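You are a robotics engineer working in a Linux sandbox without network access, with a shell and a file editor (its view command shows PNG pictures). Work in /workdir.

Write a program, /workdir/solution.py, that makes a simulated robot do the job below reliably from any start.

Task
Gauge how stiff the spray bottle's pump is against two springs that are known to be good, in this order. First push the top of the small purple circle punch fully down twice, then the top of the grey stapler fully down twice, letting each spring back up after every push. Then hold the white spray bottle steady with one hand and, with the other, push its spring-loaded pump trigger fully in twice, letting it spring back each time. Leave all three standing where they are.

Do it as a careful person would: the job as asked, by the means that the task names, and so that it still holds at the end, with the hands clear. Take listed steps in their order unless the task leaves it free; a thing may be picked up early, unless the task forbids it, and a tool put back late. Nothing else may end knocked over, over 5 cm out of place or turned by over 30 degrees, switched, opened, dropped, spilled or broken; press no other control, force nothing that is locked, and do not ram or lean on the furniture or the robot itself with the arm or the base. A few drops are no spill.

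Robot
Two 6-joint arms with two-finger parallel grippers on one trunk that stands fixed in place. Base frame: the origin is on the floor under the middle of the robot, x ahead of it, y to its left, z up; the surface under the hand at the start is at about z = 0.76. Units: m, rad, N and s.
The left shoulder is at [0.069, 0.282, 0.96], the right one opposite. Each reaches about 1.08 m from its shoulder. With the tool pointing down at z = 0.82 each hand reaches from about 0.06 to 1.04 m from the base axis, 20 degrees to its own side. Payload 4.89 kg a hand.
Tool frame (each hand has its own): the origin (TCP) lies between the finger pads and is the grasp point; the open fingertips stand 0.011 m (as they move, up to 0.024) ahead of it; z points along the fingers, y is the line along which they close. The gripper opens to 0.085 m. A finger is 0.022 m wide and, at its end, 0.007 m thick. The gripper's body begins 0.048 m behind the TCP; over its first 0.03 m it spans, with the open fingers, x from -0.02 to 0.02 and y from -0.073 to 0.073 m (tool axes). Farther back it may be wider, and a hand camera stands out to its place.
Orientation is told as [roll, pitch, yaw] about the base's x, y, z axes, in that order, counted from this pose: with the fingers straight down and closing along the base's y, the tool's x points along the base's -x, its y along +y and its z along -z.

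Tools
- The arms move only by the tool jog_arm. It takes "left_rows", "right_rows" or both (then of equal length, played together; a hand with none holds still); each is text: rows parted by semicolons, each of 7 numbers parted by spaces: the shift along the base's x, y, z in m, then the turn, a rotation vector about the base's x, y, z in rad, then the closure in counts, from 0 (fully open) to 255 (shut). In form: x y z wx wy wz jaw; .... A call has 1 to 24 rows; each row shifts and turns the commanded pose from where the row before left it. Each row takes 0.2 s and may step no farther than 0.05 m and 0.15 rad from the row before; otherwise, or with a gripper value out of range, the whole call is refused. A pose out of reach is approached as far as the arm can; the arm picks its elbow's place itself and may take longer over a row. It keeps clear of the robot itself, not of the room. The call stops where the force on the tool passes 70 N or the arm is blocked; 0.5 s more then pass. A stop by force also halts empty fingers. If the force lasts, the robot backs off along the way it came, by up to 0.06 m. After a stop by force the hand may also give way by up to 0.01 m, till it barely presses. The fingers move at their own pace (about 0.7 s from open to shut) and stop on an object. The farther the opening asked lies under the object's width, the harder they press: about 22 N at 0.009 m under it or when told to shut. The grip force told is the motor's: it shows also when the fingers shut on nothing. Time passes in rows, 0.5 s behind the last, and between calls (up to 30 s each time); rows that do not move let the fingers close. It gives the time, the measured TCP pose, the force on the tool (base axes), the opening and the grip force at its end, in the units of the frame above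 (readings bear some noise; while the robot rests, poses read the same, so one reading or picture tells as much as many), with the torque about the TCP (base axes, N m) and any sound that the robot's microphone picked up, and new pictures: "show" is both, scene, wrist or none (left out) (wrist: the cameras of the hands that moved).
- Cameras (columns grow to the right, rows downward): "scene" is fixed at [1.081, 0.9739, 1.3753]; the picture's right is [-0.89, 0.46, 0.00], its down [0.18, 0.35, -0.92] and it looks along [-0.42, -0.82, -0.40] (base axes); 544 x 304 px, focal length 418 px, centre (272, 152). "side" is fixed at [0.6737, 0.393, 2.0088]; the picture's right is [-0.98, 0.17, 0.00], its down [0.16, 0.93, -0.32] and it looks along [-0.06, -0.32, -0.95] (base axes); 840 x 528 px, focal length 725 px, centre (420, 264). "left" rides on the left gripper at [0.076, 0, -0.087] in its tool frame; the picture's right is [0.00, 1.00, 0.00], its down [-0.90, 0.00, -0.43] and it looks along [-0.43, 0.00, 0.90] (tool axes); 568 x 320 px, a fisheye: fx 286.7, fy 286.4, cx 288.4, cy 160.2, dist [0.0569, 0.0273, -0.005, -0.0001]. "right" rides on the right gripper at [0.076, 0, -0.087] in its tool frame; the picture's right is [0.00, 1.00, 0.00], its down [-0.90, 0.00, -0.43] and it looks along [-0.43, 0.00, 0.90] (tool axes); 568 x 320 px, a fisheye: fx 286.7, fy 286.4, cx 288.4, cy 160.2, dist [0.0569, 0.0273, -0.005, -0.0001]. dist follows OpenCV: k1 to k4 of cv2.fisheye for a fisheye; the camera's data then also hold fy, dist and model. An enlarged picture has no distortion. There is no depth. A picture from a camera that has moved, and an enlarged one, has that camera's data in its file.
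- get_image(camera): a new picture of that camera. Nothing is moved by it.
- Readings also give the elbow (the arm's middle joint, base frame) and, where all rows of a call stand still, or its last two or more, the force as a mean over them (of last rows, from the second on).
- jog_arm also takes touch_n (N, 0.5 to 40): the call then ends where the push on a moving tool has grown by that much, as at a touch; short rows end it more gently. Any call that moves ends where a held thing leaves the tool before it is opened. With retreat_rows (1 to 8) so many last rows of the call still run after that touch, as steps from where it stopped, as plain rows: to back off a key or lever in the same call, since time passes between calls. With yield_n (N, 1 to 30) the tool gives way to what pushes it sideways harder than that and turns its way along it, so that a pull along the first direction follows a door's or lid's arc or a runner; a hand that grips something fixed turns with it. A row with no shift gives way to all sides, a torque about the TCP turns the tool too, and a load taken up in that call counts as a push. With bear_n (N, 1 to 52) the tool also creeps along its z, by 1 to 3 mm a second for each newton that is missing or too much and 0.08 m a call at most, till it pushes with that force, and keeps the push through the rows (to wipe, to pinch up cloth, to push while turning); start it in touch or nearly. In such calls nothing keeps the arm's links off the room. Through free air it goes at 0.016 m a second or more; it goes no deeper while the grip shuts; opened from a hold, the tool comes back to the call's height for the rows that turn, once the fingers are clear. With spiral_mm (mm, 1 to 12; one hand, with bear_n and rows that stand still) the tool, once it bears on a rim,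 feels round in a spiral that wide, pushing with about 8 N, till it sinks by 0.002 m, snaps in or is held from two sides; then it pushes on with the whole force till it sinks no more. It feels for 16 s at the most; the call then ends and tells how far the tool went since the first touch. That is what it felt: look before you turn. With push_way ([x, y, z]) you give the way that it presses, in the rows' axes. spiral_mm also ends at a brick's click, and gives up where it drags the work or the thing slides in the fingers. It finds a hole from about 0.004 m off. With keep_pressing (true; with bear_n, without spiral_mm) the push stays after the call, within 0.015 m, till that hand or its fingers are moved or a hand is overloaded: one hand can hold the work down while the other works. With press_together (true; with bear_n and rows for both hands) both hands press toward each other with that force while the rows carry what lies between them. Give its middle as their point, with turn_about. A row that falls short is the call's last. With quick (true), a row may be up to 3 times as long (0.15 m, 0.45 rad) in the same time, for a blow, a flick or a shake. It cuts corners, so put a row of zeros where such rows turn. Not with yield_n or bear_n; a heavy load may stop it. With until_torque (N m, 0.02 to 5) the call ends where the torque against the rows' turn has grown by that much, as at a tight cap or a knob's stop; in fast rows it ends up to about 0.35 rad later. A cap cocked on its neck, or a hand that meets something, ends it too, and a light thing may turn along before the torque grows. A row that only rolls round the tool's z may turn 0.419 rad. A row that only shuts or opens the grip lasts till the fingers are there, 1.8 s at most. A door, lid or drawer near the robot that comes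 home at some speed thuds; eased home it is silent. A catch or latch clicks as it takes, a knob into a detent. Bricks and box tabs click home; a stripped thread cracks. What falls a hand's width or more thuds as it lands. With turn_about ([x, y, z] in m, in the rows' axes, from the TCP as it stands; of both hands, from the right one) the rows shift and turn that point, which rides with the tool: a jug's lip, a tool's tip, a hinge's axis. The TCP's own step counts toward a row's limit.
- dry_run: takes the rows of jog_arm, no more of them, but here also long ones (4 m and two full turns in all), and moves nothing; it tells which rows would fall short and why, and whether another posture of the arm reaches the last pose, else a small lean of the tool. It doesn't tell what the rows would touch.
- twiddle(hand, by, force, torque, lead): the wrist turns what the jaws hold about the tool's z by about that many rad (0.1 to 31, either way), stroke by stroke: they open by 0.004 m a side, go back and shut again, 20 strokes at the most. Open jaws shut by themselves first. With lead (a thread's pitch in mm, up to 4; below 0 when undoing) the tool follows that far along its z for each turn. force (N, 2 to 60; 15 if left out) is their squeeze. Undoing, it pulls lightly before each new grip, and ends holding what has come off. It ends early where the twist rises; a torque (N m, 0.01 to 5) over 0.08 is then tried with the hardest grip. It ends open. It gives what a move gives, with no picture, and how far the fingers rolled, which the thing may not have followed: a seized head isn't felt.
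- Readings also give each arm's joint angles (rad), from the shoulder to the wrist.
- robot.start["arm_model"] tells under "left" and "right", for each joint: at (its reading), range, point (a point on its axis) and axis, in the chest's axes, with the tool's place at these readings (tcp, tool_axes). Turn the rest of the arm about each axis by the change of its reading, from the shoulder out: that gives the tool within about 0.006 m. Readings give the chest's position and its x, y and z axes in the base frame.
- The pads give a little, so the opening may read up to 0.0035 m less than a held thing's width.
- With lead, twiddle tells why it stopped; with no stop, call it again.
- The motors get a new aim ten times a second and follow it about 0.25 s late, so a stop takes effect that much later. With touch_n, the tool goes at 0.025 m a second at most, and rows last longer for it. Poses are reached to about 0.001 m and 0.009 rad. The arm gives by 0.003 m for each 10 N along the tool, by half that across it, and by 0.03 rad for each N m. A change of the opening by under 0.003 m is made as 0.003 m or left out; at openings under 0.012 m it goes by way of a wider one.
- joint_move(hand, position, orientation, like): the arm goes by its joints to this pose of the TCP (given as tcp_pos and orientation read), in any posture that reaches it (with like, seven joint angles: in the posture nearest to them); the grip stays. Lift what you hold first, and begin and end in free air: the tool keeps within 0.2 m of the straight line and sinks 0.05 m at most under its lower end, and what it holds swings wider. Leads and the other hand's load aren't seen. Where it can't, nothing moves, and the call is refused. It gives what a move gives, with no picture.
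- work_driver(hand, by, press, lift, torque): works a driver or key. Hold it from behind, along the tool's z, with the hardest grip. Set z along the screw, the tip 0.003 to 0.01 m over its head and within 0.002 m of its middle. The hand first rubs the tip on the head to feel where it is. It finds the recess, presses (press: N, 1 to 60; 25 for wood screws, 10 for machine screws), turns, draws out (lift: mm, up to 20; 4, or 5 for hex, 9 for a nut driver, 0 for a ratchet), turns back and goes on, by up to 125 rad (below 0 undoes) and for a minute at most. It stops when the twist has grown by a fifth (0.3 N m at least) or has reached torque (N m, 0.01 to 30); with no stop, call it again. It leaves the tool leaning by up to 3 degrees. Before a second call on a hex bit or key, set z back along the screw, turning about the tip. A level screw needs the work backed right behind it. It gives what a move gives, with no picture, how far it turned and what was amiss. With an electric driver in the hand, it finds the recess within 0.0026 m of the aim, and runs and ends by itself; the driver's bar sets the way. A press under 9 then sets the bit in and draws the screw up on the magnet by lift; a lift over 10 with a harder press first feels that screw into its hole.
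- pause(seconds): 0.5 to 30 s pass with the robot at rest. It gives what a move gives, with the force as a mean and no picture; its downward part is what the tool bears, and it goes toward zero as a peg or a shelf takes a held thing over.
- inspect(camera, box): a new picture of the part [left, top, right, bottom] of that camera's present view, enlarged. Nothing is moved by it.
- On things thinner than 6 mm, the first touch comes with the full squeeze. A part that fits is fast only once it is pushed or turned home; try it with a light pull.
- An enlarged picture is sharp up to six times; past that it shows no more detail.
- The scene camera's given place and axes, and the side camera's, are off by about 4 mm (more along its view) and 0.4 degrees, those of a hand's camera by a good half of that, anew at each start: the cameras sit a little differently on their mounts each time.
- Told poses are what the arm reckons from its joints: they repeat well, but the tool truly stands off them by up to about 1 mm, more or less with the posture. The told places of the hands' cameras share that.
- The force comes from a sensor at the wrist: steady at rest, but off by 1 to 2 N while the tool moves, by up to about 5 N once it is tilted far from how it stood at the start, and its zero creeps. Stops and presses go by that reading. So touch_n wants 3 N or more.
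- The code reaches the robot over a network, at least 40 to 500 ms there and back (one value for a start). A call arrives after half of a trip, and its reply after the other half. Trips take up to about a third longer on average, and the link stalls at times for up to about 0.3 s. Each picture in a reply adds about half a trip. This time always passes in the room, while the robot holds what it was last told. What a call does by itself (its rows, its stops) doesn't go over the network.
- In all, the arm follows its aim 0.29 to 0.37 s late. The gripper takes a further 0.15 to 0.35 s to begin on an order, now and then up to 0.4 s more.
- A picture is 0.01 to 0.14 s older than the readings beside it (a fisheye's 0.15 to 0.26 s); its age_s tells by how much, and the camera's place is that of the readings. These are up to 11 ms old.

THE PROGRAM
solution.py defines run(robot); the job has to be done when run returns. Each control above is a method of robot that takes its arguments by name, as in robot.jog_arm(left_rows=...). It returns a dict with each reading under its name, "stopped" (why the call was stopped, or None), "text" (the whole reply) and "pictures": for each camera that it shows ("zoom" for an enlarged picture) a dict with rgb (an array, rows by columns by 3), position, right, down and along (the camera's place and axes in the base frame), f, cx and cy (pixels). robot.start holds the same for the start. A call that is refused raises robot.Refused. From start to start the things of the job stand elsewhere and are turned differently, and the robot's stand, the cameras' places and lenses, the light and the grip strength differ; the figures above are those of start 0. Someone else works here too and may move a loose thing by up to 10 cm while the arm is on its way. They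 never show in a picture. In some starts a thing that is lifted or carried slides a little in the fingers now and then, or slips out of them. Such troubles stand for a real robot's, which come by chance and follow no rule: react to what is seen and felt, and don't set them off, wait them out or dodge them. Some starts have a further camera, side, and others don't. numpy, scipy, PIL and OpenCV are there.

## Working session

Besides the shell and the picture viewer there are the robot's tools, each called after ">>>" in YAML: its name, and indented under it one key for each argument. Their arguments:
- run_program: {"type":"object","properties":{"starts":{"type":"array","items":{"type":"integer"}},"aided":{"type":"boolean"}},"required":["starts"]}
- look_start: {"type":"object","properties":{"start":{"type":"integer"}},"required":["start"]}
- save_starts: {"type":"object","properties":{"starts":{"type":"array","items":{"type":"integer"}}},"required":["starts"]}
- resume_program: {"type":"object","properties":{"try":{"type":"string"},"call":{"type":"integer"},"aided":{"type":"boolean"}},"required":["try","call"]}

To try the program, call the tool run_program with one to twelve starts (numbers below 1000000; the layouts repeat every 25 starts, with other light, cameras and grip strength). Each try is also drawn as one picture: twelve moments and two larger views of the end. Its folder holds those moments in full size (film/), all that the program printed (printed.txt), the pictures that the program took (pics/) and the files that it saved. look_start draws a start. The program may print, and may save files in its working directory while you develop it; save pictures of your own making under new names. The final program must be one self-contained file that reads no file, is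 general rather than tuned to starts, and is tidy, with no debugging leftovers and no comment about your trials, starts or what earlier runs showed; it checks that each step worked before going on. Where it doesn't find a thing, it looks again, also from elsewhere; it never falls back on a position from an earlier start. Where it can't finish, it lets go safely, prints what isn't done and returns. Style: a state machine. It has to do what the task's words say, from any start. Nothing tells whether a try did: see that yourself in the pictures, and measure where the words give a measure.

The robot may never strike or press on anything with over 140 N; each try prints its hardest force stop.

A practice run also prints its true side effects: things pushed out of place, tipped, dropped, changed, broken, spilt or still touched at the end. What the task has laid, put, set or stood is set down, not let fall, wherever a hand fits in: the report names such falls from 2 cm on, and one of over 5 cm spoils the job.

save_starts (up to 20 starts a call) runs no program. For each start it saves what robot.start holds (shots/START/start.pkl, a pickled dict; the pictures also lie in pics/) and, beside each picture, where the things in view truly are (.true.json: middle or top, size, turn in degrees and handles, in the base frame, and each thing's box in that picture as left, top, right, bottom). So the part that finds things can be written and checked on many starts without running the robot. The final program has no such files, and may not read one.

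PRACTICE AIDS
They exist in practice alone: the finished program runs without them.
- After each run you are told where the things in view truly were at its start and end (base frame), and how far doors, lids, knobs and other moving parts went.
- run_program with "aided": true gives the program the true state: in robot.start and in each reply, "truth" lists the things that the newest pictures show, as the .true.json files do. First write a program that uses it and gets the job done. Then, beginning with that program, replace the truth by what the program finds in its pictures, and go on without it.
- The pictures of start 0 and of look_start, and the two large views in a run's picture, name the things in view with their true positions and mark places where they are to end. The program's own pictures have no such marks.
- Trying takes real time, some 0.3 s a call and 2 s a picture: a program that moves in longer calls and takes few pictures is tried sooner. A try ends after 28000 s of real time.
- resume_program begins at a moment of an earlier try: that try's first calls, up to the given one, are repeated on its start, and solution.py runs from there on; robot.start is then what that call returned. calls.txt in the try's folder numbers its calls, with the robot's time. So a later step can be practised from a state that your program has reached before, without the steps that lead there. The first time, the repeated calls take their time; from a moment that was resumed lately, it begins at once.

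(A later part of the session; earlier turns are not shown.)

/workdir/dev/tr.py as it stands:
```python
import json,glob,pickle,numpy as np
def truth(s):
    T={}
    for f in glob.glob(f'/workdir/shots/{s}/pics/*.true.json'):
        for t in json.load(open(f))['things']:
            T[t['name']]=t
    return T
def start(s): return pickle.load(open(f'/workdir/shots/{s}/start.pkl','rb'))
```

```bash
cd /workdir/dev; python3 -c "
from tr import *
for s in range(40):
    T=truth(s); S=start(s)
    g=lambda n,k: T[n][k] if n in T else None
    print(s,len(S['pictures']),'P',g('punch lever','centre')[:2],g('circle punch','yaw'),'S',g('stapler arm','centre')[:2],g('stapler','yaw'),'B',g('spray bottle','centre')[:2],g('spray bottle','yaw'), g('spray bottle','size'),'R',np.round(S['right_tcp_pos'],2))
"
python3 -c "
from tr import *
import cv2
for nm,(a,b) in {'a':(0,12),'b':(12,25)}.items():
  ims=[]
  for s in range(a,b):
    S=start(s); im=cv2.resize(S['pictures']['scene']['rgb'],(490,274)).copy(); cv2.putText(im,str(s),(5,20),0,0.7,(255,255,0),2); ims.append(im)
  while len(ims)%3: ims.append(ims[0]*0)
  cv2.imwrite(f'sc_{nm}.png',np.vstack([np.hstack(ims[i:i+3]) for i in range(0,len(ims),3)])[:,:,::-1])
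"
```

```text
0 4 P [0.702, 0.0] -90.0 S [0.705, 0.198] -90.0 B [0.732, -0.132] -19.0 [0.111, 0.058, 0.27] R [ 0.64 -0.19  1.05]
1 4 P [0.602, 0.0] -90.0 S [0.605, 0.198] -90.0 B [0.508, -0.195] -47.0 [0.111, 0.058, 0.27] R [ 0.7  -0.26  1.  ]
2 4 P [0.652, 0.0] -90.0 S [0.655, 0.198] -90.0 B [0.631, -0.384] -161.0 [0.111, 0.058, 0.27] R [ 0.58 -0.33  1.1 ]
3 4 P [0.652, 0.0] -90.0 S [0.655, 0.198] -90.0 B [0.679, -0.265] -106.0 [0.111, 0.058, 0.27] R [ 0.63 -0.34  1.  ]
4 4 P [0.702, -0.05] -90.0 S [0.705, 0.148] -90.0 B [0.609, -0.523] 17.0 [0.111, 0.058, 0.27] R [ 0.63 -0.38  1.05]
5 4 P [0.652, 0.0] -90.0 S [0.655, 0.198] -90.0 B [0.6, -0.243] -85.0 [0.111, 0.058, 0.27] R [ 0.61 -0.3   1.07]
6 4 P [0.652, 0.0] -90.0 S [0.655, 0.198] -90.0 B [0.626, -0.316] -100.0 [0.111, 0.058, 0.27] R [ 0.67 -0.28  1.07]
7 4 P [0.702, 0.05] -90.0 S [0.705, 0.248] -90.0 B [0.753, -0.222] -75.0 [0.111, 0.058, 0.27] R [ 0.57 -0.25  1.03]
8 4 P [0.652, 0.0] -90.0 S [0.655, 0.198] -90.0 B [0.533, -0.427] -31.0 [0.111, 0.058, 0.27] R [ 0.51 -0.22  1.1 ]
9 4 P [0.652, -0.05] -90.0 S [0.655, 0.148] -90.0 B [0.688, -0.399] -104.0 [0.111, 0.058, 0.27] R [ 0.51 -0.24  1.07]
10 4 P [0.702, 0.0] -90.0 S [0.705, 0.198] -90.0 B [0.612, -0.125] -92.0 [0.111, 0.058, 0.27] R [ 0.54 -0.16  1.  ]
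11 4 P [0.602, -0.05] -90.0 S [0.605, 0.148] -90.0 B [0.618, -0.233] -113.0 [0.111, 0.058, 0.27] R [ 0.52 -0.21  1.  ]
12 4 P [0.602, 0.0] None S [0.605, 0.198] -90.0 B [0.598, -0.18] 31.0 [0.111, 0.058, 0.27] R [ 0.69 -0.32  1.02]
13 4 P [0.602, 0.0] -90.0 S [0.605, 0.199] -90.0 B [0.519, -0.297] -94.0 [0.111, 0.058, 0.27] R [ 0.44 -0.18  1.02]
14 4 P [0.702, 0.05] -90.0 S [0.705, 0.248] -90.0 B [0.726, -0.056] 114.0 [0.111, 0.058, 0.27] R [ 0.56 -0.21  1.07]
15 4 P [0.652, -0.05] -90.0 S [0.655, 0.148] -90.0 B [0.555, -0.489] -135.0 [0.111, 0.058, 0.27] R [ 0.48 -0.38  1.09]
16 4 P [0.652, 0.0] -90.0 S [0.655, 0.198] -90.0 B [0.588, -0.15] 108.0 [0.111, 0.058, 0.27] R [ 0.53 -0.18  1.  ]
17 4 P [0.652, 0.0] -90.0 S [0.655, 0.198] -90.0 B [0.681, -0.366] -111.0 [0.111, 0.058, 0.27] R [ 0.54 -0.27  1.04]
18 4 P [0.602, 0.05] -90.0 S [0.605, 0.248] -90.0 B [0.612, -0.386] -41.0 [0.111, 0.058, 0.27] R [ 0.67 -0.36  1.03]
19 4 P [0.652, -0.05] -90.0 S [0.655, 0.148] -90.0 B [0.656, -0.43] -157.0 [0.111, 0.058, 0.27] R [ 0.59 -0.36  1.08]
20 4 P [0.652, 0.0] -90.0 S [0.655, 0.198] -90.0 B [0.639, -0.315] -109.0 [0.111, 0.058, 0.27] R [ 0.57 -0.32  1.07]
21 4 P [0.702, 0.0] -90.0 S [0.705, 0.198] -90.0 B [0.573, -0.073] -113.0 [0.111, 0.058, 0.27] R [ 0.61 -0.23  1.02]
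22 4 P [0.602, 0.0] -90.0 S [0.605, 0.198] -90.0 B [0.499, -0.002] -102.0 [0.111, 0.058, 0.27] R [ 0.66 -0.21  1.05]
23 4 P [0.702, 0.0] -90.0 S [0.705, 0.198] -90.0 B [0.762, -0.307] -35.0 [0.111, 0.058, 0.27] R [ 0.54 -0.28  1.04]
24 4 P [0.652, 0.05] -90.0 S [0.655, 0.248] -90.0 B [0.571, -0.103] 49.0 [0.111, 0.058, 0.27] R [ 0.62 -0.23  1.11]
25 4 P [0.702, 0.0] -90.0 S [0.705, 0.198] -90.0 B [0.732, -0.132] -19.0 [0.111, 0.058, 0.27] R [ 0.54 -0.15  1.08]
26 4 P [0.602, 0.0] -90.0 S [0.605, 0.198] -90.0 B [0.508, -0.195] -47.0 [0.111, 0.058, 0.27] R [ 0.6  -0.19  1.02]
27 4 P [0.652, 0.0] -90.0 S [0.655, 0.198] -90.0 B [0.631, -0.384] -161.0 [0.111, 0.058, 0.27] R [ 0.62 -0.32  1.06]
28 4 P [0.652, 0.0] -90.0 S [0.655, 0.198] -90.0 B [0.679, -0.265] -106.0 [0.111, 0.058, 0.27] R [ 0.7  -0.32  1.05]
29 4 P [0.702, -0.05] -90.0 S [0.705, 0.148] -90.0 B [0.609, -0.523] 17.0 [0.111, 0.058, 0.27] R [ 0.63 -0.39  1.04]
30 4 P [0.652, 0.0] -90.0 S [0.655, 0.198] -90.0 B [0.6, -0.243] -85.0 [0.111, 0.058, 0.27] R [ 0.55 -0.27  1.09]
31 4 P [0.652, 0.0] -90.0 S [0.655, 0.198] -90.0 B [0.626, -0.316] -100.0 [0.111, 0.058, 0.27] R [ 0.7  -0.25  1.01]
32 4 P [0.702, 0.05] -90.0 S [0.705, 0.248] -90.0 B [0.753, -0.222] -75.0 [0.111, 0.058, 0.27] R [ 0.62 -0.21  1.03]
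33 4 P [0.652, 0.0] -90.0 S [0.655, 0.198] -90.0 B [0.533, -0.427] -31.0 [0.111, 0.058, 0.27] R [ 0.5  -0.26  1.07]
34 4 P [0.652, -0.05] -90.0 S [0.655, 0.148] -90.0 B [0.688, -0.399] -104.0 [0.111, 0.058, 0.27] R [ 0.6  -0.33  1.06]
35 4 P [0.702, 0.0] -90.0 S [0.705, 0.198] -90.0 B [0.612, -0.125] -92.0 [0.111, 0.058, 0.27] R [ 0.52 -0.21  1.07]
36 4 P [0.602, -0.05] -90.0 S [0.605, 0.149] -90.0 B [0.618, -0.233] -113.0 [0.111, 0.058, 0.27] R [ 0.52 -0.3   1.06]
37 4 P [0.602, 0.0] -90.0 S [0.605, 0.198] -90.0 B [0.598, -0.18] 31.0 [0.111, 0.058, 0.27] R [ 0.61 -0.17  1.07]
38 4 P [0.602, 0.0] -90.0 S [0.605, 0.198] -90.0 B [0.519, -0.297] -94.0 [0.111, 0.058, 0.27] R [ 0.63 -0.37  1.06]
39 4 P [0.702, 0.05] -90.0 S [0.705, 0.248] -90.0 B [0.726, -0.056] 114.0 [0.111, 0.058, 0.27] R [ 0.63 -0.13  1.  ]
```

View /workdir/dev/sc_a.png

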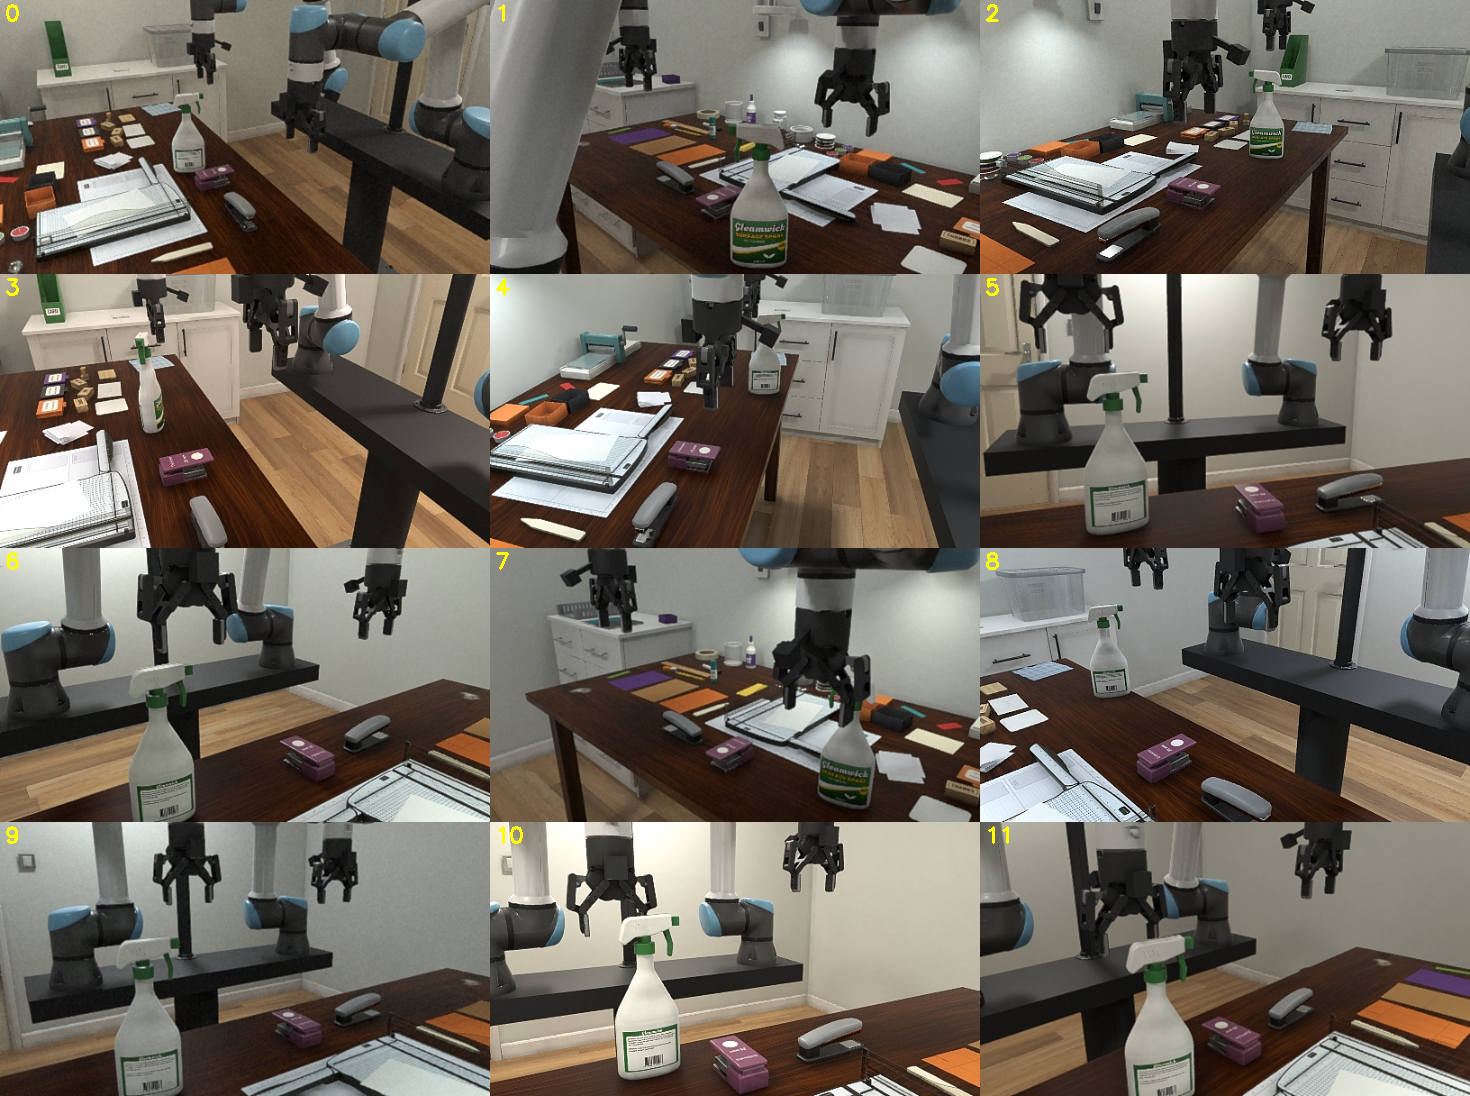

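```bash
cd /workdir/dev; python3 -c "
from tr import *
import cv2
ims=[]
for s in [0,1,2,4,10,12,14,16,21,22,23,24]:
    S=start(s); im=cv2.resize(S['pictures']['side']['rgb'],(504,317),interpolation=cv2.INTER_AREA).copy(); cv2.putText(im,str(s),(5,20),0,0.7,(255,255,0),2); ims.append(im)
cv2.imwrite(f'sd.png',np.vstack([np.hstack(ims[i:i+3]) for i in range(0,len(ims),3)])[:,:,::-1])
"
```

```text
(no output)
```

View /workdir/dev/sc_b.png

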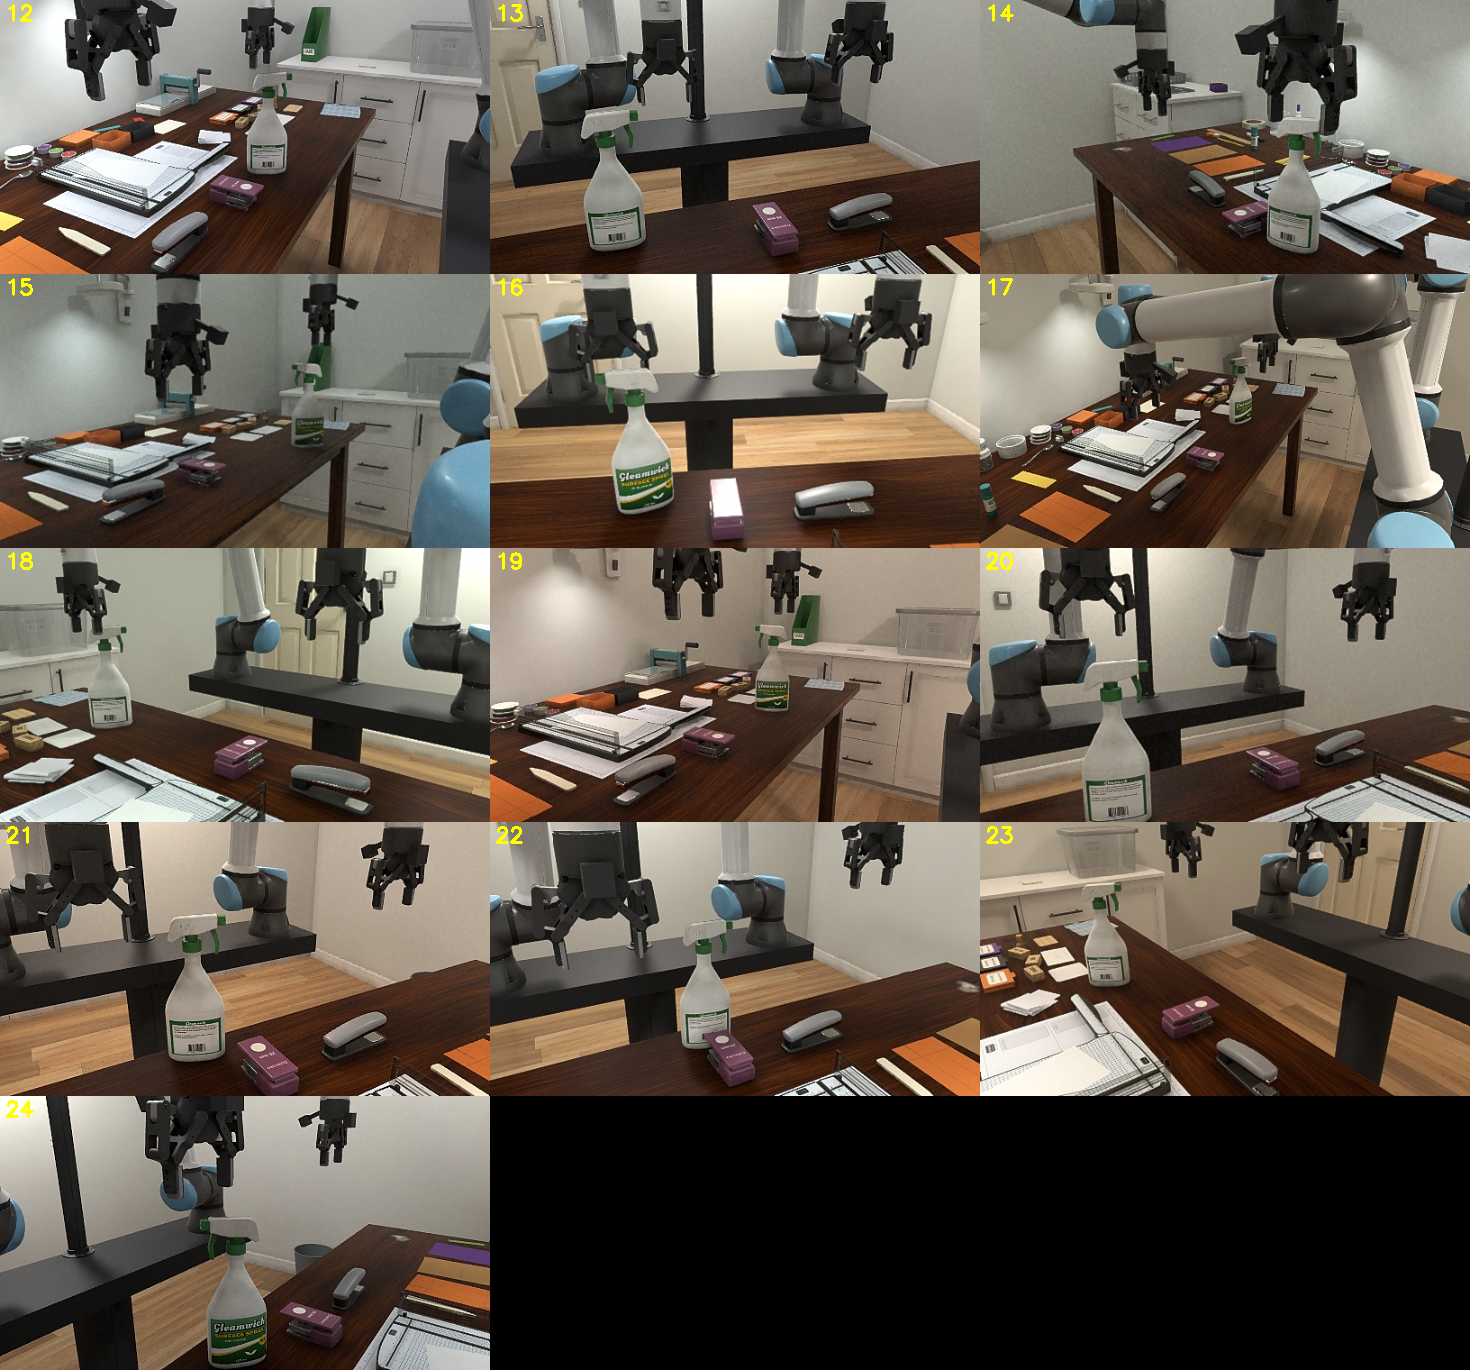

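View /workdir/dev/sd.png

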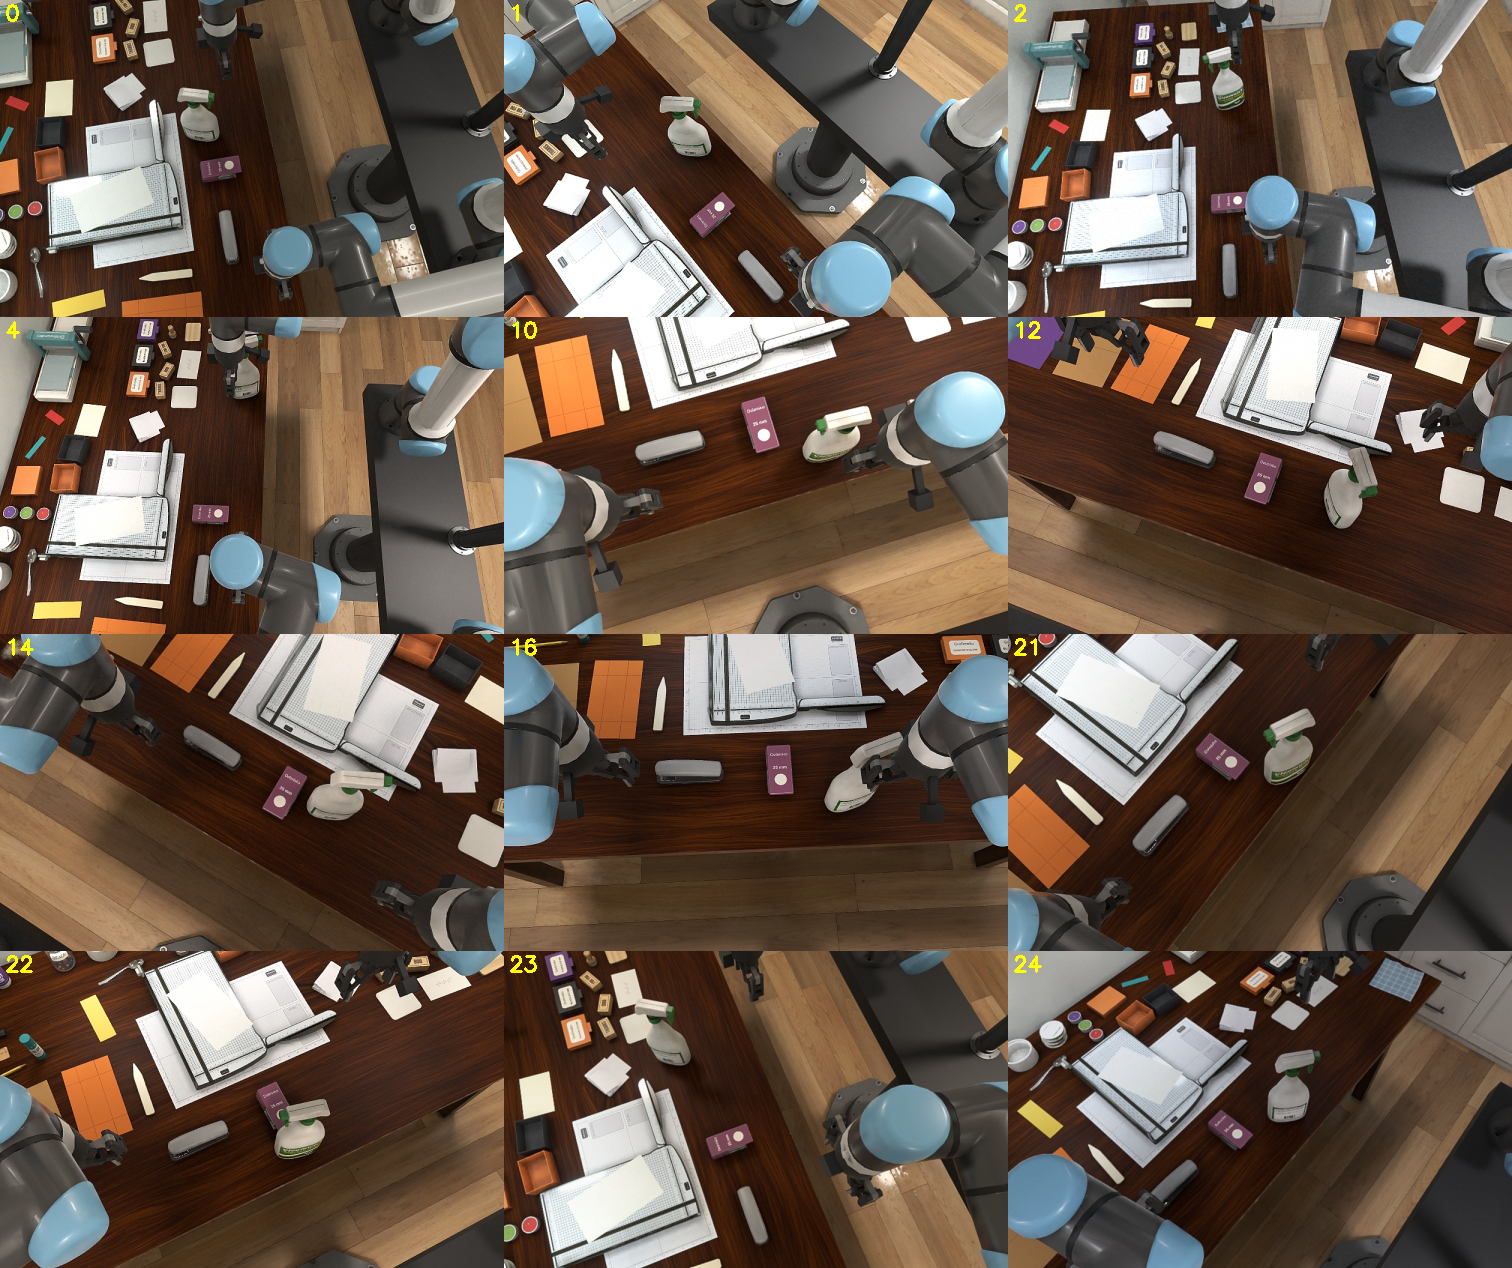

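```bash
cd /workdir/dev; cat > base0.py <<'E'
import numpy as np, cv2, pickle
from scipy.spatial.transform import Rotation as Rot
DOWN=np.diag([-1.,1.,-1.])
def unit(v): v=np.asarray(v,float); return v/np.linalg.norm(v)
class Bot:
    def __init__(s,robot):
        s.r=robot; s.last=dict(robot.start); s.jaw={'left':0,'right':0}; s.n=0
    def up(s,o):
        s.last.update(o); return o
    def pose(s,h):
        return np.array(s.last[h+'_tcp_pos']), Rot.from_euler('xyz',s.last[h+'_orientation']).as_matrix()@DOWN
    def jog(s,h,rows,**k):
        t=';'.join(' '.join('%.5f'%x for x in r[:6])+' %d'%s.jaw[h] for r in rows)
        return s.up(s.r.jog_arm(**{h+'_rows':t},**k))
    def go(s,h,p,R=None,step=0.04,**k):
        p0,R0=s.pose(h)
        if R is None: R=R0
        d=np.array(p)-p0; w=Rot.from_matrix(R@R0.T).as_rotvec()
        n=int(max(1,np.ceil(np.linalg.norm(d)/step),np.ceil(np.linalg.norm(w)/0.13)))
        rows=[np.r_[d,w]/n]*n
        for i in range(0,n,24):
            o=s.jog(h,rows[i:i+24],**k)
            if o['stopped']: print('stopped',o['stopped']); break
        return o
    def save(s,name,o):
        pickle.dump({'pictures':o['pictures'],'truth':o.get('truth'),'read':{k:v for k,v in s.last.items() if k not in('pictures','text')}},open(name+'.pkl','wb'))
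def toolR(az,pitch,roll=0):
    "tool pointing toward azimuth az, pitch below horizontal"
    return Rot.from_euler('ZYZ',[az,-(np.pi/2-pitch),roll]).as_matrix()@DOWN
E
cat > ex1.py <<'E'
def run(robot):
    b=Bot(robot)
    T={t['name']:t for t in robot.start['truth']}
    for h in('left','right'):
        p,R=b.pose(h); o=b.go(h,[p[0],p[1],1.2])
    print(o['text'])
    B=np.array(T['spray bottle']['centre']); yaw=np.radians(T['spray bottle']['yaw'])
    P=np.array(T['punch lever']['centre']); S=np.array(T['stapler arm']['centre'])
    def shot(h,name,zoom=True):
        o=robot.get_image(camera=h); b.save(name,o)
        if zoom:
            o=robot.inspect(camera=h,box=[168,20,408,260]); b.save(name+'z',o)
            print({k:(v.shape if k=='rgb' else v) for k,v in o['pictures']['zoom'].items()})
    # camera looking at target
    def look(h,tgt,az,campitch,dist):
        R=toolR(az,campitch+np.radians(25.4))
        along=R@np.array([-.43,0,.903]); c=np.array(tgt)-along*dist
        return b.go(h,c-R@np.array([.076,0,-.087]),R)
    b.go('left',[0.55,0.2,1.2])
    look('left',S,0,np.radians(80),0.28); shot('left','stap_top')
    look('left',S,0,np.radians(35),0.28); shot('left','stap_side')
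    look('left',P,0,np.radians(80),0.28); shot('left','punch_top')
    look('left',P,-np.pi/2,np.radians(40),0.3); shot('left','punch_side')
    b.go('left',[0.55,0.3,1.2],DOWN)
    b.go('right',[0.5,-0.45,1.2])
    H=B+[0,0,0.08]
    look('right',H,0,np.radians(70),0.3); shot('right','bot_top')
    p,R=b.pose('right'); b.go('right',[0.4,p[1],1.2])
    look('right',H,yaw+np.pi/2,np.radians(20),0.3); shot('right','bot_side20')
    look('right',H,yaw+np.pi/2,np.radians(0),0.3); shot('right','bot_side0')
    look('right',H,yaw+np.pi/4,np.radians(0),0.3); shot('right','bot_45')
    look('right',H,yaw,np.radians(0),0.3); shot('right','bot_0')
    print(b.last['text'])
E
cat base0.py ex1.py > ../solution.py
```

```text
(no output)
```

>>> run_program:
  starts: [5]
  aided: true

```text
start 5: the program ran to its end; ended at 32 s after 33 calls; force stops 0; side effects: none; picture: runs/003_start5/film.png
truly, at the start (base frame, m): punch lever middle [0.652, 0.0, 0.801], turned to -0.0 degrees (shut 0.0, open 8.0); stapler arm middle [0.655, 0.198, 0.801], turned to -0.0 degrees (shut 0.0, open 9.0); spray bottle middle [0.6, -0.243, 0.895], turned -85.0 degrees; spray bottle trigger middle [0.596, -0.206, 0.985], turned to -0.0 degrees (shut 0.0, open 20.0); stapler middle [0.655, 0.2, 0.776], turned -90.0 degrees; circle punch middle [0.655, 0.0, 0.775], turned -90.0 degrees; bone folder middle [0.843, 0.272, 0.763], turned -4.0 degrees; pulpboard coaster middle [0.785, -0.44, 0.761], turned -88.0 degrees; swing-out ruler middle [0.819, -0.162, 0.773], turned to 0.0 degrees (shut 88.0, open 0.0); orange box blank middle [0.865, 0.385, 0.76], its own corners [[0.76, 0.451, 0.761], [0.754, 0.33, 0.761], [0.97, 0.319, 0.761], [0.976, 0.439, 0.761]],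 100% lying open; rubber stamp middle [0.872, -0.455, 0.773], turned -81.0 degrees; paper offcut middle [0.905, -0.321, 0.76], its own corners [[0.841, -0.316, 0.76], [0.879, -0.38, 0.76], [0.969, -0.326, 0.76], [0.931, -0.262, 0.76]], 100% lying open; clear guide rail middle [0.967, 0.148, 0.813], turned to 91.0 degrees (shut 0.0, open 92.0); folded paper slip middle [0.917, -0.301, 0.769], its own corners [[0.874, -0.282, 0.762], [0.909, -0.348, 0.762], [0.911, -0.347, 0.763], [0.876, -0.281, 0.763]], 52% lying open; folded scrap paper middle [0.913, -0.312, 0.763], its own corners [[0.854, -0.289, 0.76], [0.906, -0.375, 0.76], [0.906, -0.375, 0.761], [0.855, -0.289, 0.761]], 51% lying open
truly, at the end (base frame, m): punch lever middle [0.652, 0.0, 0.801], turned to -0.0 degrees (shut 0.0, open 8.0); stapler arm middle [0.655, 0.198, 0.801], turned to -0.0 degrees (shut 0.0, open 9.0); spray bottle middle [0.6, -0.243, 0.895], turned -85.0 degrees; spray bottle trigger middle [0.596, -0.206, 0.985], turned to -0.0 degrees (shut 0.0, open 20.0); circle punch middle [0.655, 0.0, 0.775], turned -90.0 degrees; swing-out ruler middle [0.819, -0.162, 0.773], turned to 0.0 degrees (shut 88.0, open 0.0)
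truly, parts that move: punch lever turns from 0 (shut) to 8 (open) degrees: -0 at the start, -0 to -0 on the way, -0 at the end; stapler arm turns from 0 (shut) to 9 (open) degrees: -0 at the start, -0 to -0 on the way, -0 at the end; spray bottle trigger turns from 0 (shut) to 20 (open) degrees: -0 at the start, -0 to -0 on the way, -0 at the end; swing-out ruler turns from 88 (shut) to 0 (open) degrees: 0 at the start, 0 to 0 on the way, 0 at the end; clear guide rail turns from 0 (shut) to 92 (open) degrees: 91 at the start, 91 to 91 on the way, 91 at the end; punch ram slides from 0 (shut) to 11 (open) mm: -0 at the start, -0 to -0 on the way, -0 at the end
6, 'age_s': 0.245, 'rgb': (568, 568, 3)}
{'position': array([0.652 , 0.2305, 0.9942]), 'right': array([ 1.    ,  0.0036, -0.0027]), 'down': array([ 0.0044, -0.6406,  0.7679]), 'along': array([ 0.001 , -0.7679, -0.6406]), 'f': 602.6, 'cx': 284.9, 'cy': 335.6, 'age_s': 0.247, 'rgb': (568, 568, 3)}
{'position': array([ 0.4973, -0.2425,  1.2568]), 'right': array([ 7.0e-04,  1.0e+00, -5.5e-03]), 'down': array([0.9391, 0.0012, 0.3435]), 'along': array([ 0.3436, -0.0054, -0.9391]), 'f': 602.6, 'cx': 284.9, 'cy': 335.6, 'age_s': 0.203, 'rgb': (568, 568, 3)}
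{'position': array([ 0.3188, -0.2679,  1.0785]), 'right': array([-0.0879,  0.9961, -0.0029]), 'down': array([0.3432, 0.033 , 0.9387]), 'along': array([ 0.9352,  0.0815, -0.3448]), 'f': 602.6, 'cx': 284.9, 'cy': 335.6, 'age_s': 0.207, 'rgb': (568, 568, 3)}
{'position': array([ 0.3046, -0.2691,  1.0073]), 'right': array([-0.0875,  0.9962, -0.0034]), 'down': array([0.1049, 0.0126, 0.9944]), 'along': array([ 0.9907,  0.0866, -0.1056]), 'f': 602.6, 'cx': 284.9, 'cy': 335.6, 'age_s': 0.212, 'rgb': (568, 568, 3)}
{'position': array([ 0.3448, -0.1076,  0.9839]), 'right': array([ 0.4655,  0.885 , -0.0072]), 'down': array([ 0.0233, -0.0042,  0.9997]), 'along': array([ 0.8848, -0.4655, -0.0226]), 'f': 602.6, 'cx': 284.9, 'cy': 335.6, 'age_s': 0.216, 'rgb': (568, 568, 3)}
{'position': array([ 0.3447, -0.1077,  0.984 ]), 'right': array([ 0.465 ,  0.8852, -0.0068]), 'down': array([ 0.0234, -0.0046,  0.9997]), 'along': array([ 0.885, -0.465, -0.023]), 'f': 602.6, 'cx': 284.9, 'cy': 335.6, 'age_s': 0.234, 'rgb': (568, 568, 3)}
clock: 31.9
left_tcp_pos: [0.5504, 0.2999, 1.2003]
left_orientation: [0.0, 0.0, -0.005]
left_ft_force: [0.4, 0.0, -0.1]
left_torque: [-0.01, 0.07, 0.0]
left_grip_width: 0.0852
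left_finger_force: 0.1
left_joint angles: [-0.028, -0.002, 0.0, 1.426, 1.424, 1.571, -0.033]
left_elbow: [0.0588, 0.4131, 1.3851]
right_tcp_pos: [0.4448, -0.1595, 1.0114]
right_orientation: [-0.014, -1.101, -0.471]
right_ft_force: [-0.4, 2.4, 1.8]
right_torque: [-0.05, 0.1, -0.3]
right_grip_width: 0.0852
right_finger_force: 0.1
right_joint angles: [0.745, 0.162, 0.0, 2.335, 3.077, 2.571, 0.902]
right_elbow: [0.106, -0.3679, 1.3791]
right hand out of reach, approached as far as the arm can: row 1 (row 1: the arm would meet the robot's body; short by 0.022 m and 0.122 rad)
right joints allow a turn about the tool's z of: [2.094, -3.84]
chest position: [-0.0, -0.0, 0.96]
chest axes: [[1.0, 0.0, 0.0], [0.0, 1.0, 0.0], [0.0, 0.0, 1.0]]
```

```bash
cd /workdir; ls runs/003_start5 runs/003_start5/*/ | head -70; cat runs/003_start5/calls.txt | cut -c1-200| tail -8; grep -n stopped runs/003_start5/printed.txt
```

```text
runs/003_start5:
bot_0.pkl
bot_0z.pkl
bot_45.pkl
bot_45z.pkl
bot_side0.pkl
bot_side0z.pkl
bot_side20.pkl
bot_side20z.pkl
bot_top.pkl
bot_topz.pkl
calls.txt
film
film.png
pics
printed.txt
punch_side.pkl
punch_sidez.pkl
punch_top.pkl
punch_topz.pkl
solution.py
stap_side.pkl
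stap_sidez.pkl
stap_top.pkl
stap_topz.pkl

runs/003_start5/film/:
00_0s.png
01_6s.png
02_6s.png
03_12s.png
04_12s.png
05_19s.png
06_19s.png
07_25s.png
08_25s.png
09_31s.png
10_31s.png
11_32s.png

runs/003_start5/pics/:
000_left.json
000_left.png
000_right.json
000_right.png
000_scene.json
000_scene.png
000_side.json
000_side.png
006_left.json
006_left.png
007_zoom.json
007_zoom.png
009_left.json
009_left.png
010_zoom.json
010_zoom.png
012_left.json
012_left.png
013_zoom.json
013_zoom.png
016_left.json
016_left.png
017_zoom.json
017_zoom.png
022_right.json
022_right.png
023_zoom.json
023_zoom.png
027_right.json
26 28.5 s get_image
27 28.6 s inspect
28 30.6 s jog_arm
29 30.7 s get_image
30 30.9 s inspect
31 31.9 s jog_arm
32 31.9 s get_image
33 32.1 s inspect
```

```bash
cd /workdir/dev; python3 -c "
import pickle,cv2,numpy as np
d='../runs/003_start5/'
ims=[cv2.resize(pickle.load(open(d+n+'z.pkl','rb'))['pictures']['zoom']['rgb'],(500,500),interpolation=cv2.INTER_AREA) for n in ['stap_top','stap_side','punch_top','punch_side','bot_top','bot_side20','bot_side0','bot_45']]
ims.append(cv2.copyMakeBorder(cv2.resize(pickle.load(open(d+'bot_top.pkl','rb'))['pictures']['right']['rgb'],(500,282)),0,218,0,0,0))
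cv2.imwrite('v.png',np.vstack([np.hstack(ims[i:i+3]) for i in range(0,9,3)])[:,:,::-1])
"
```

```text
(no output)
```

View /workdir/dev/v.png

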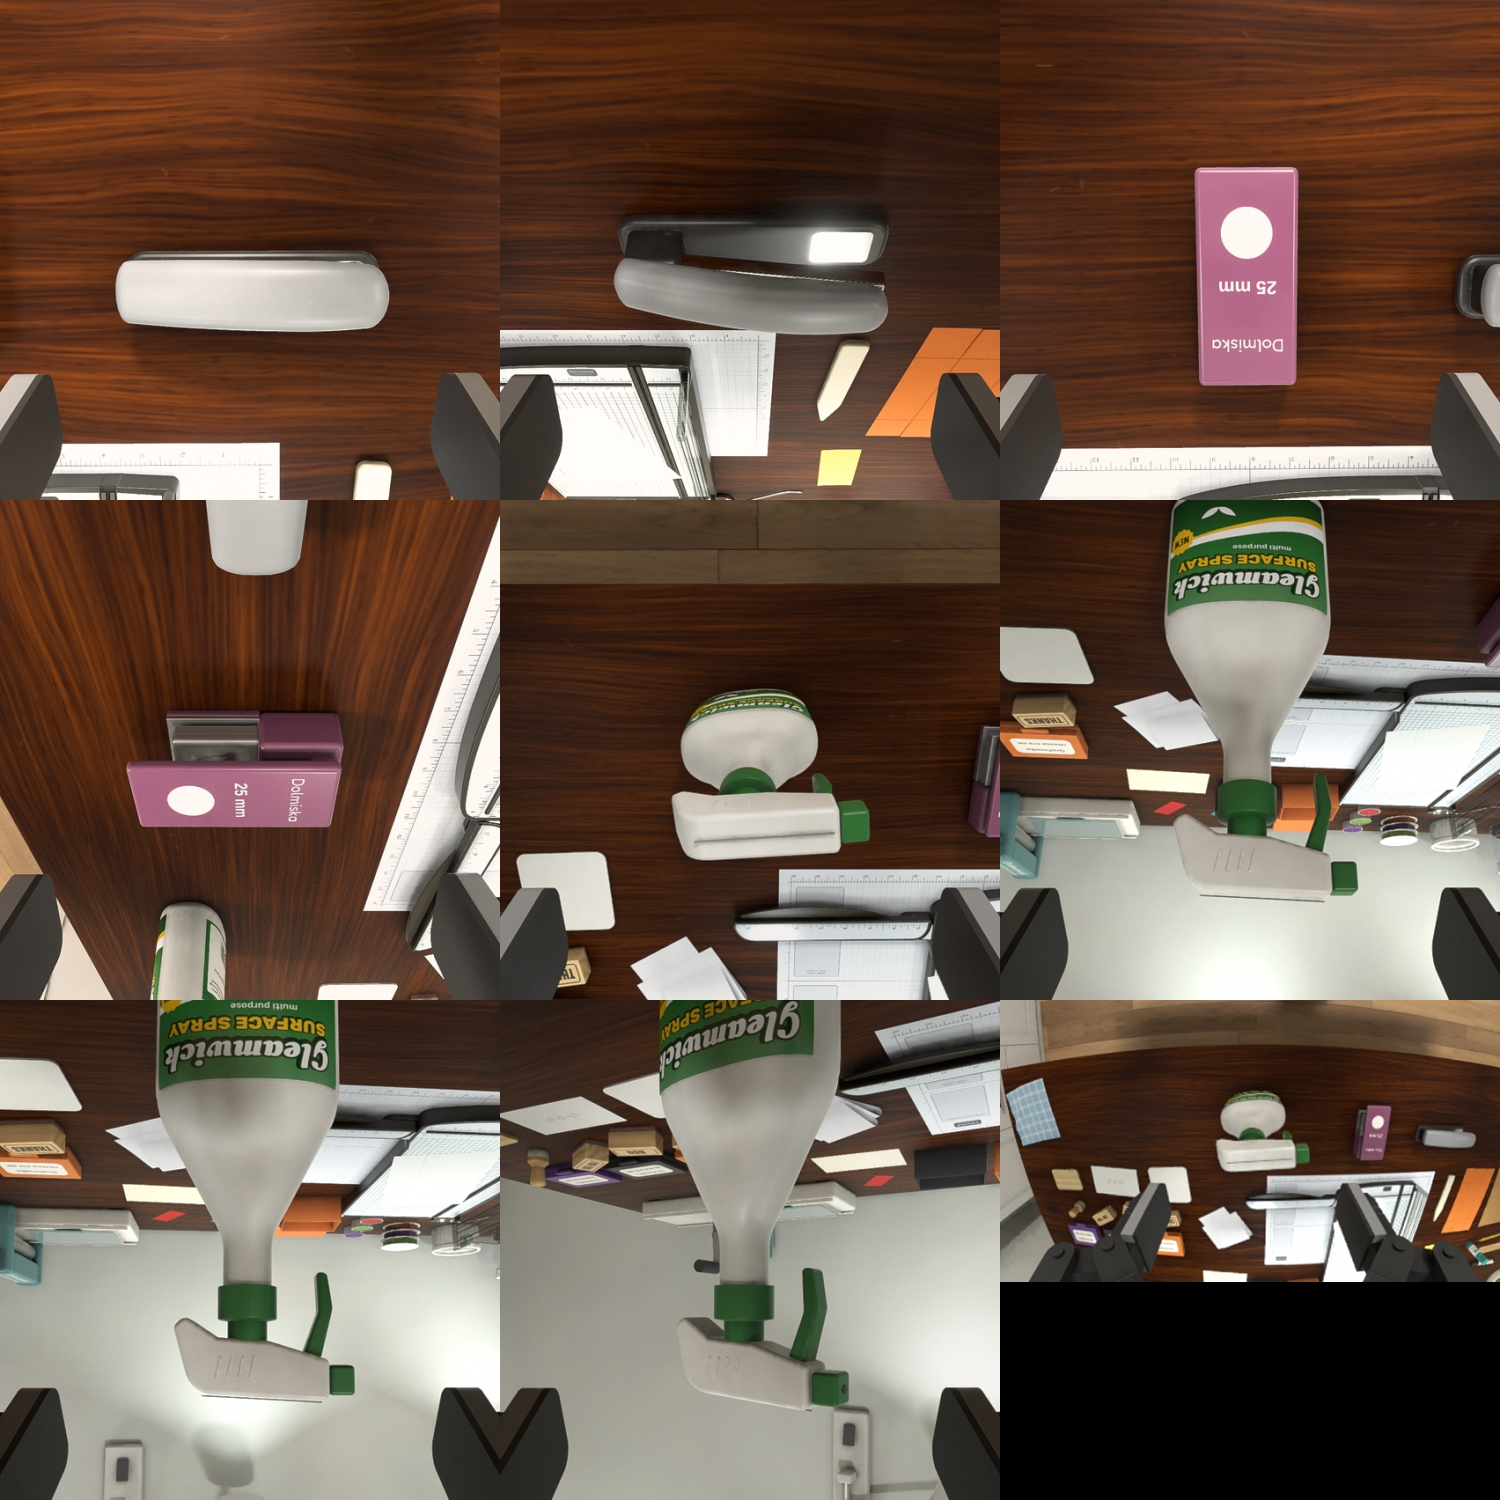

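```bash
cd /workdir/dev; cat > rect.py <<'E'
import pickle,cv2,numpy as np
def proj(c,P):
    d=P-c['position']; x=d@c['right']; y=d@c['down']; z=d@c['along']
    if c.get('model')=='fisheye':
        r=np.hypot(x,y); th=np.arctan2(r,z); k=c['dist']; t2=th*th
        td=th*(1+t2*(k[0]+t2*(k[1]+t2*(k[2]+t2*k[3])))); s=td/np.maximum(r,1e-9)
        return np.stack([c['cx']+c['f']*x*s,c['cy']+c['fy']*y*s],-1)
    return np.stack([c['cx']+c['f']*x/z,c['cy']+c['f']*y/z],-1)
def rect(c,O,a,b,ra,rb,s=4000,grid=0.01):
    A,B=np.meshgrid(np.arange(ra[0],ra[1],1/s),np.arange(rb[1],rb[0],-1/s))
    uv=proj(c,np.array(O)+A[...,None]*np.array(a)+B[...,None]*np.array(b)).astype(np.float32)
    im=cv2.remap(c['rgb'],uv[...,0]-.5,uv[...,1]-.5,cv2.INTER_CUBIC)
    ov=im.copy()
    for g in np.arange(np.ceil(ra[0]/grid)*grid,ra[1],grid):
        x=int(round((g-ra[0])*s)); cv2.line(ov,(x,0),(x,im.shape[0]),(0,255,255),1); cv2.putText(im,'%d'%round(g*1000),(x-8,10),0,0.35,(255,255,0),1)
    for g in np.arange(np.ceil(rb[0]/grid)*grid,rb[1],grid):
        y=int(round((rb[1]-g)*s)); cv2.line(ov,(0,y),(im.shape[1],y),(0,255,255),1); cv2.putText(im,'%d'%round(g*1000),(0,y),0,0.35,(255,255,0),1)
    return cv2.addWeighted(im,0.75,ov,0.25,0)
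def L(d,n): 
    p=pickle.load(open(d+n+'.pkl','rb'))['pictures']; return list(p.values())[0]
E
python3 -c "
from rect import *
d='../runs/003_start5/'
y=np.radians(-85); n=-np.array([np.cos(y),np.sin(y),0]); t=np.cross([0,0,1],n)
O=[0.6,-0.243,0.76]
a=rect(L(d,'bot_side0z'),O,n,[0,0,1],(-.07,.07),(0.06,0.28))
b=rect(L(d,'bot_topz'),np.array(O)+[0,0,.268],n,t,(-.07,.07),(-.03,.03))
c=rect(L(d,'punch_topz'),[0.655,0,0.806],[1,0,0],[0,1,0],(-.07,.07),(-.035,.035))
e=rect(L(d,'stap_topz'),[0.655,0.2,0.81],[0,1,0],[-1,0,0],(-.085,.085),(-.03,.03))
W=680
p=lambda i:cv2.copyMakeBorder(i,0,0,0,W-i.shape[1],0)
r=np.vstack([p(b),p(c),p(e[:,:W])]); r=cv2.copyMakeBorder(r,0,a.shape[0]-r.shape[0],0,0,0)
cv2.imwrite('v.png',np.hstack([a,r])[:,:,::-1])
"
```

```text
(no output)
```

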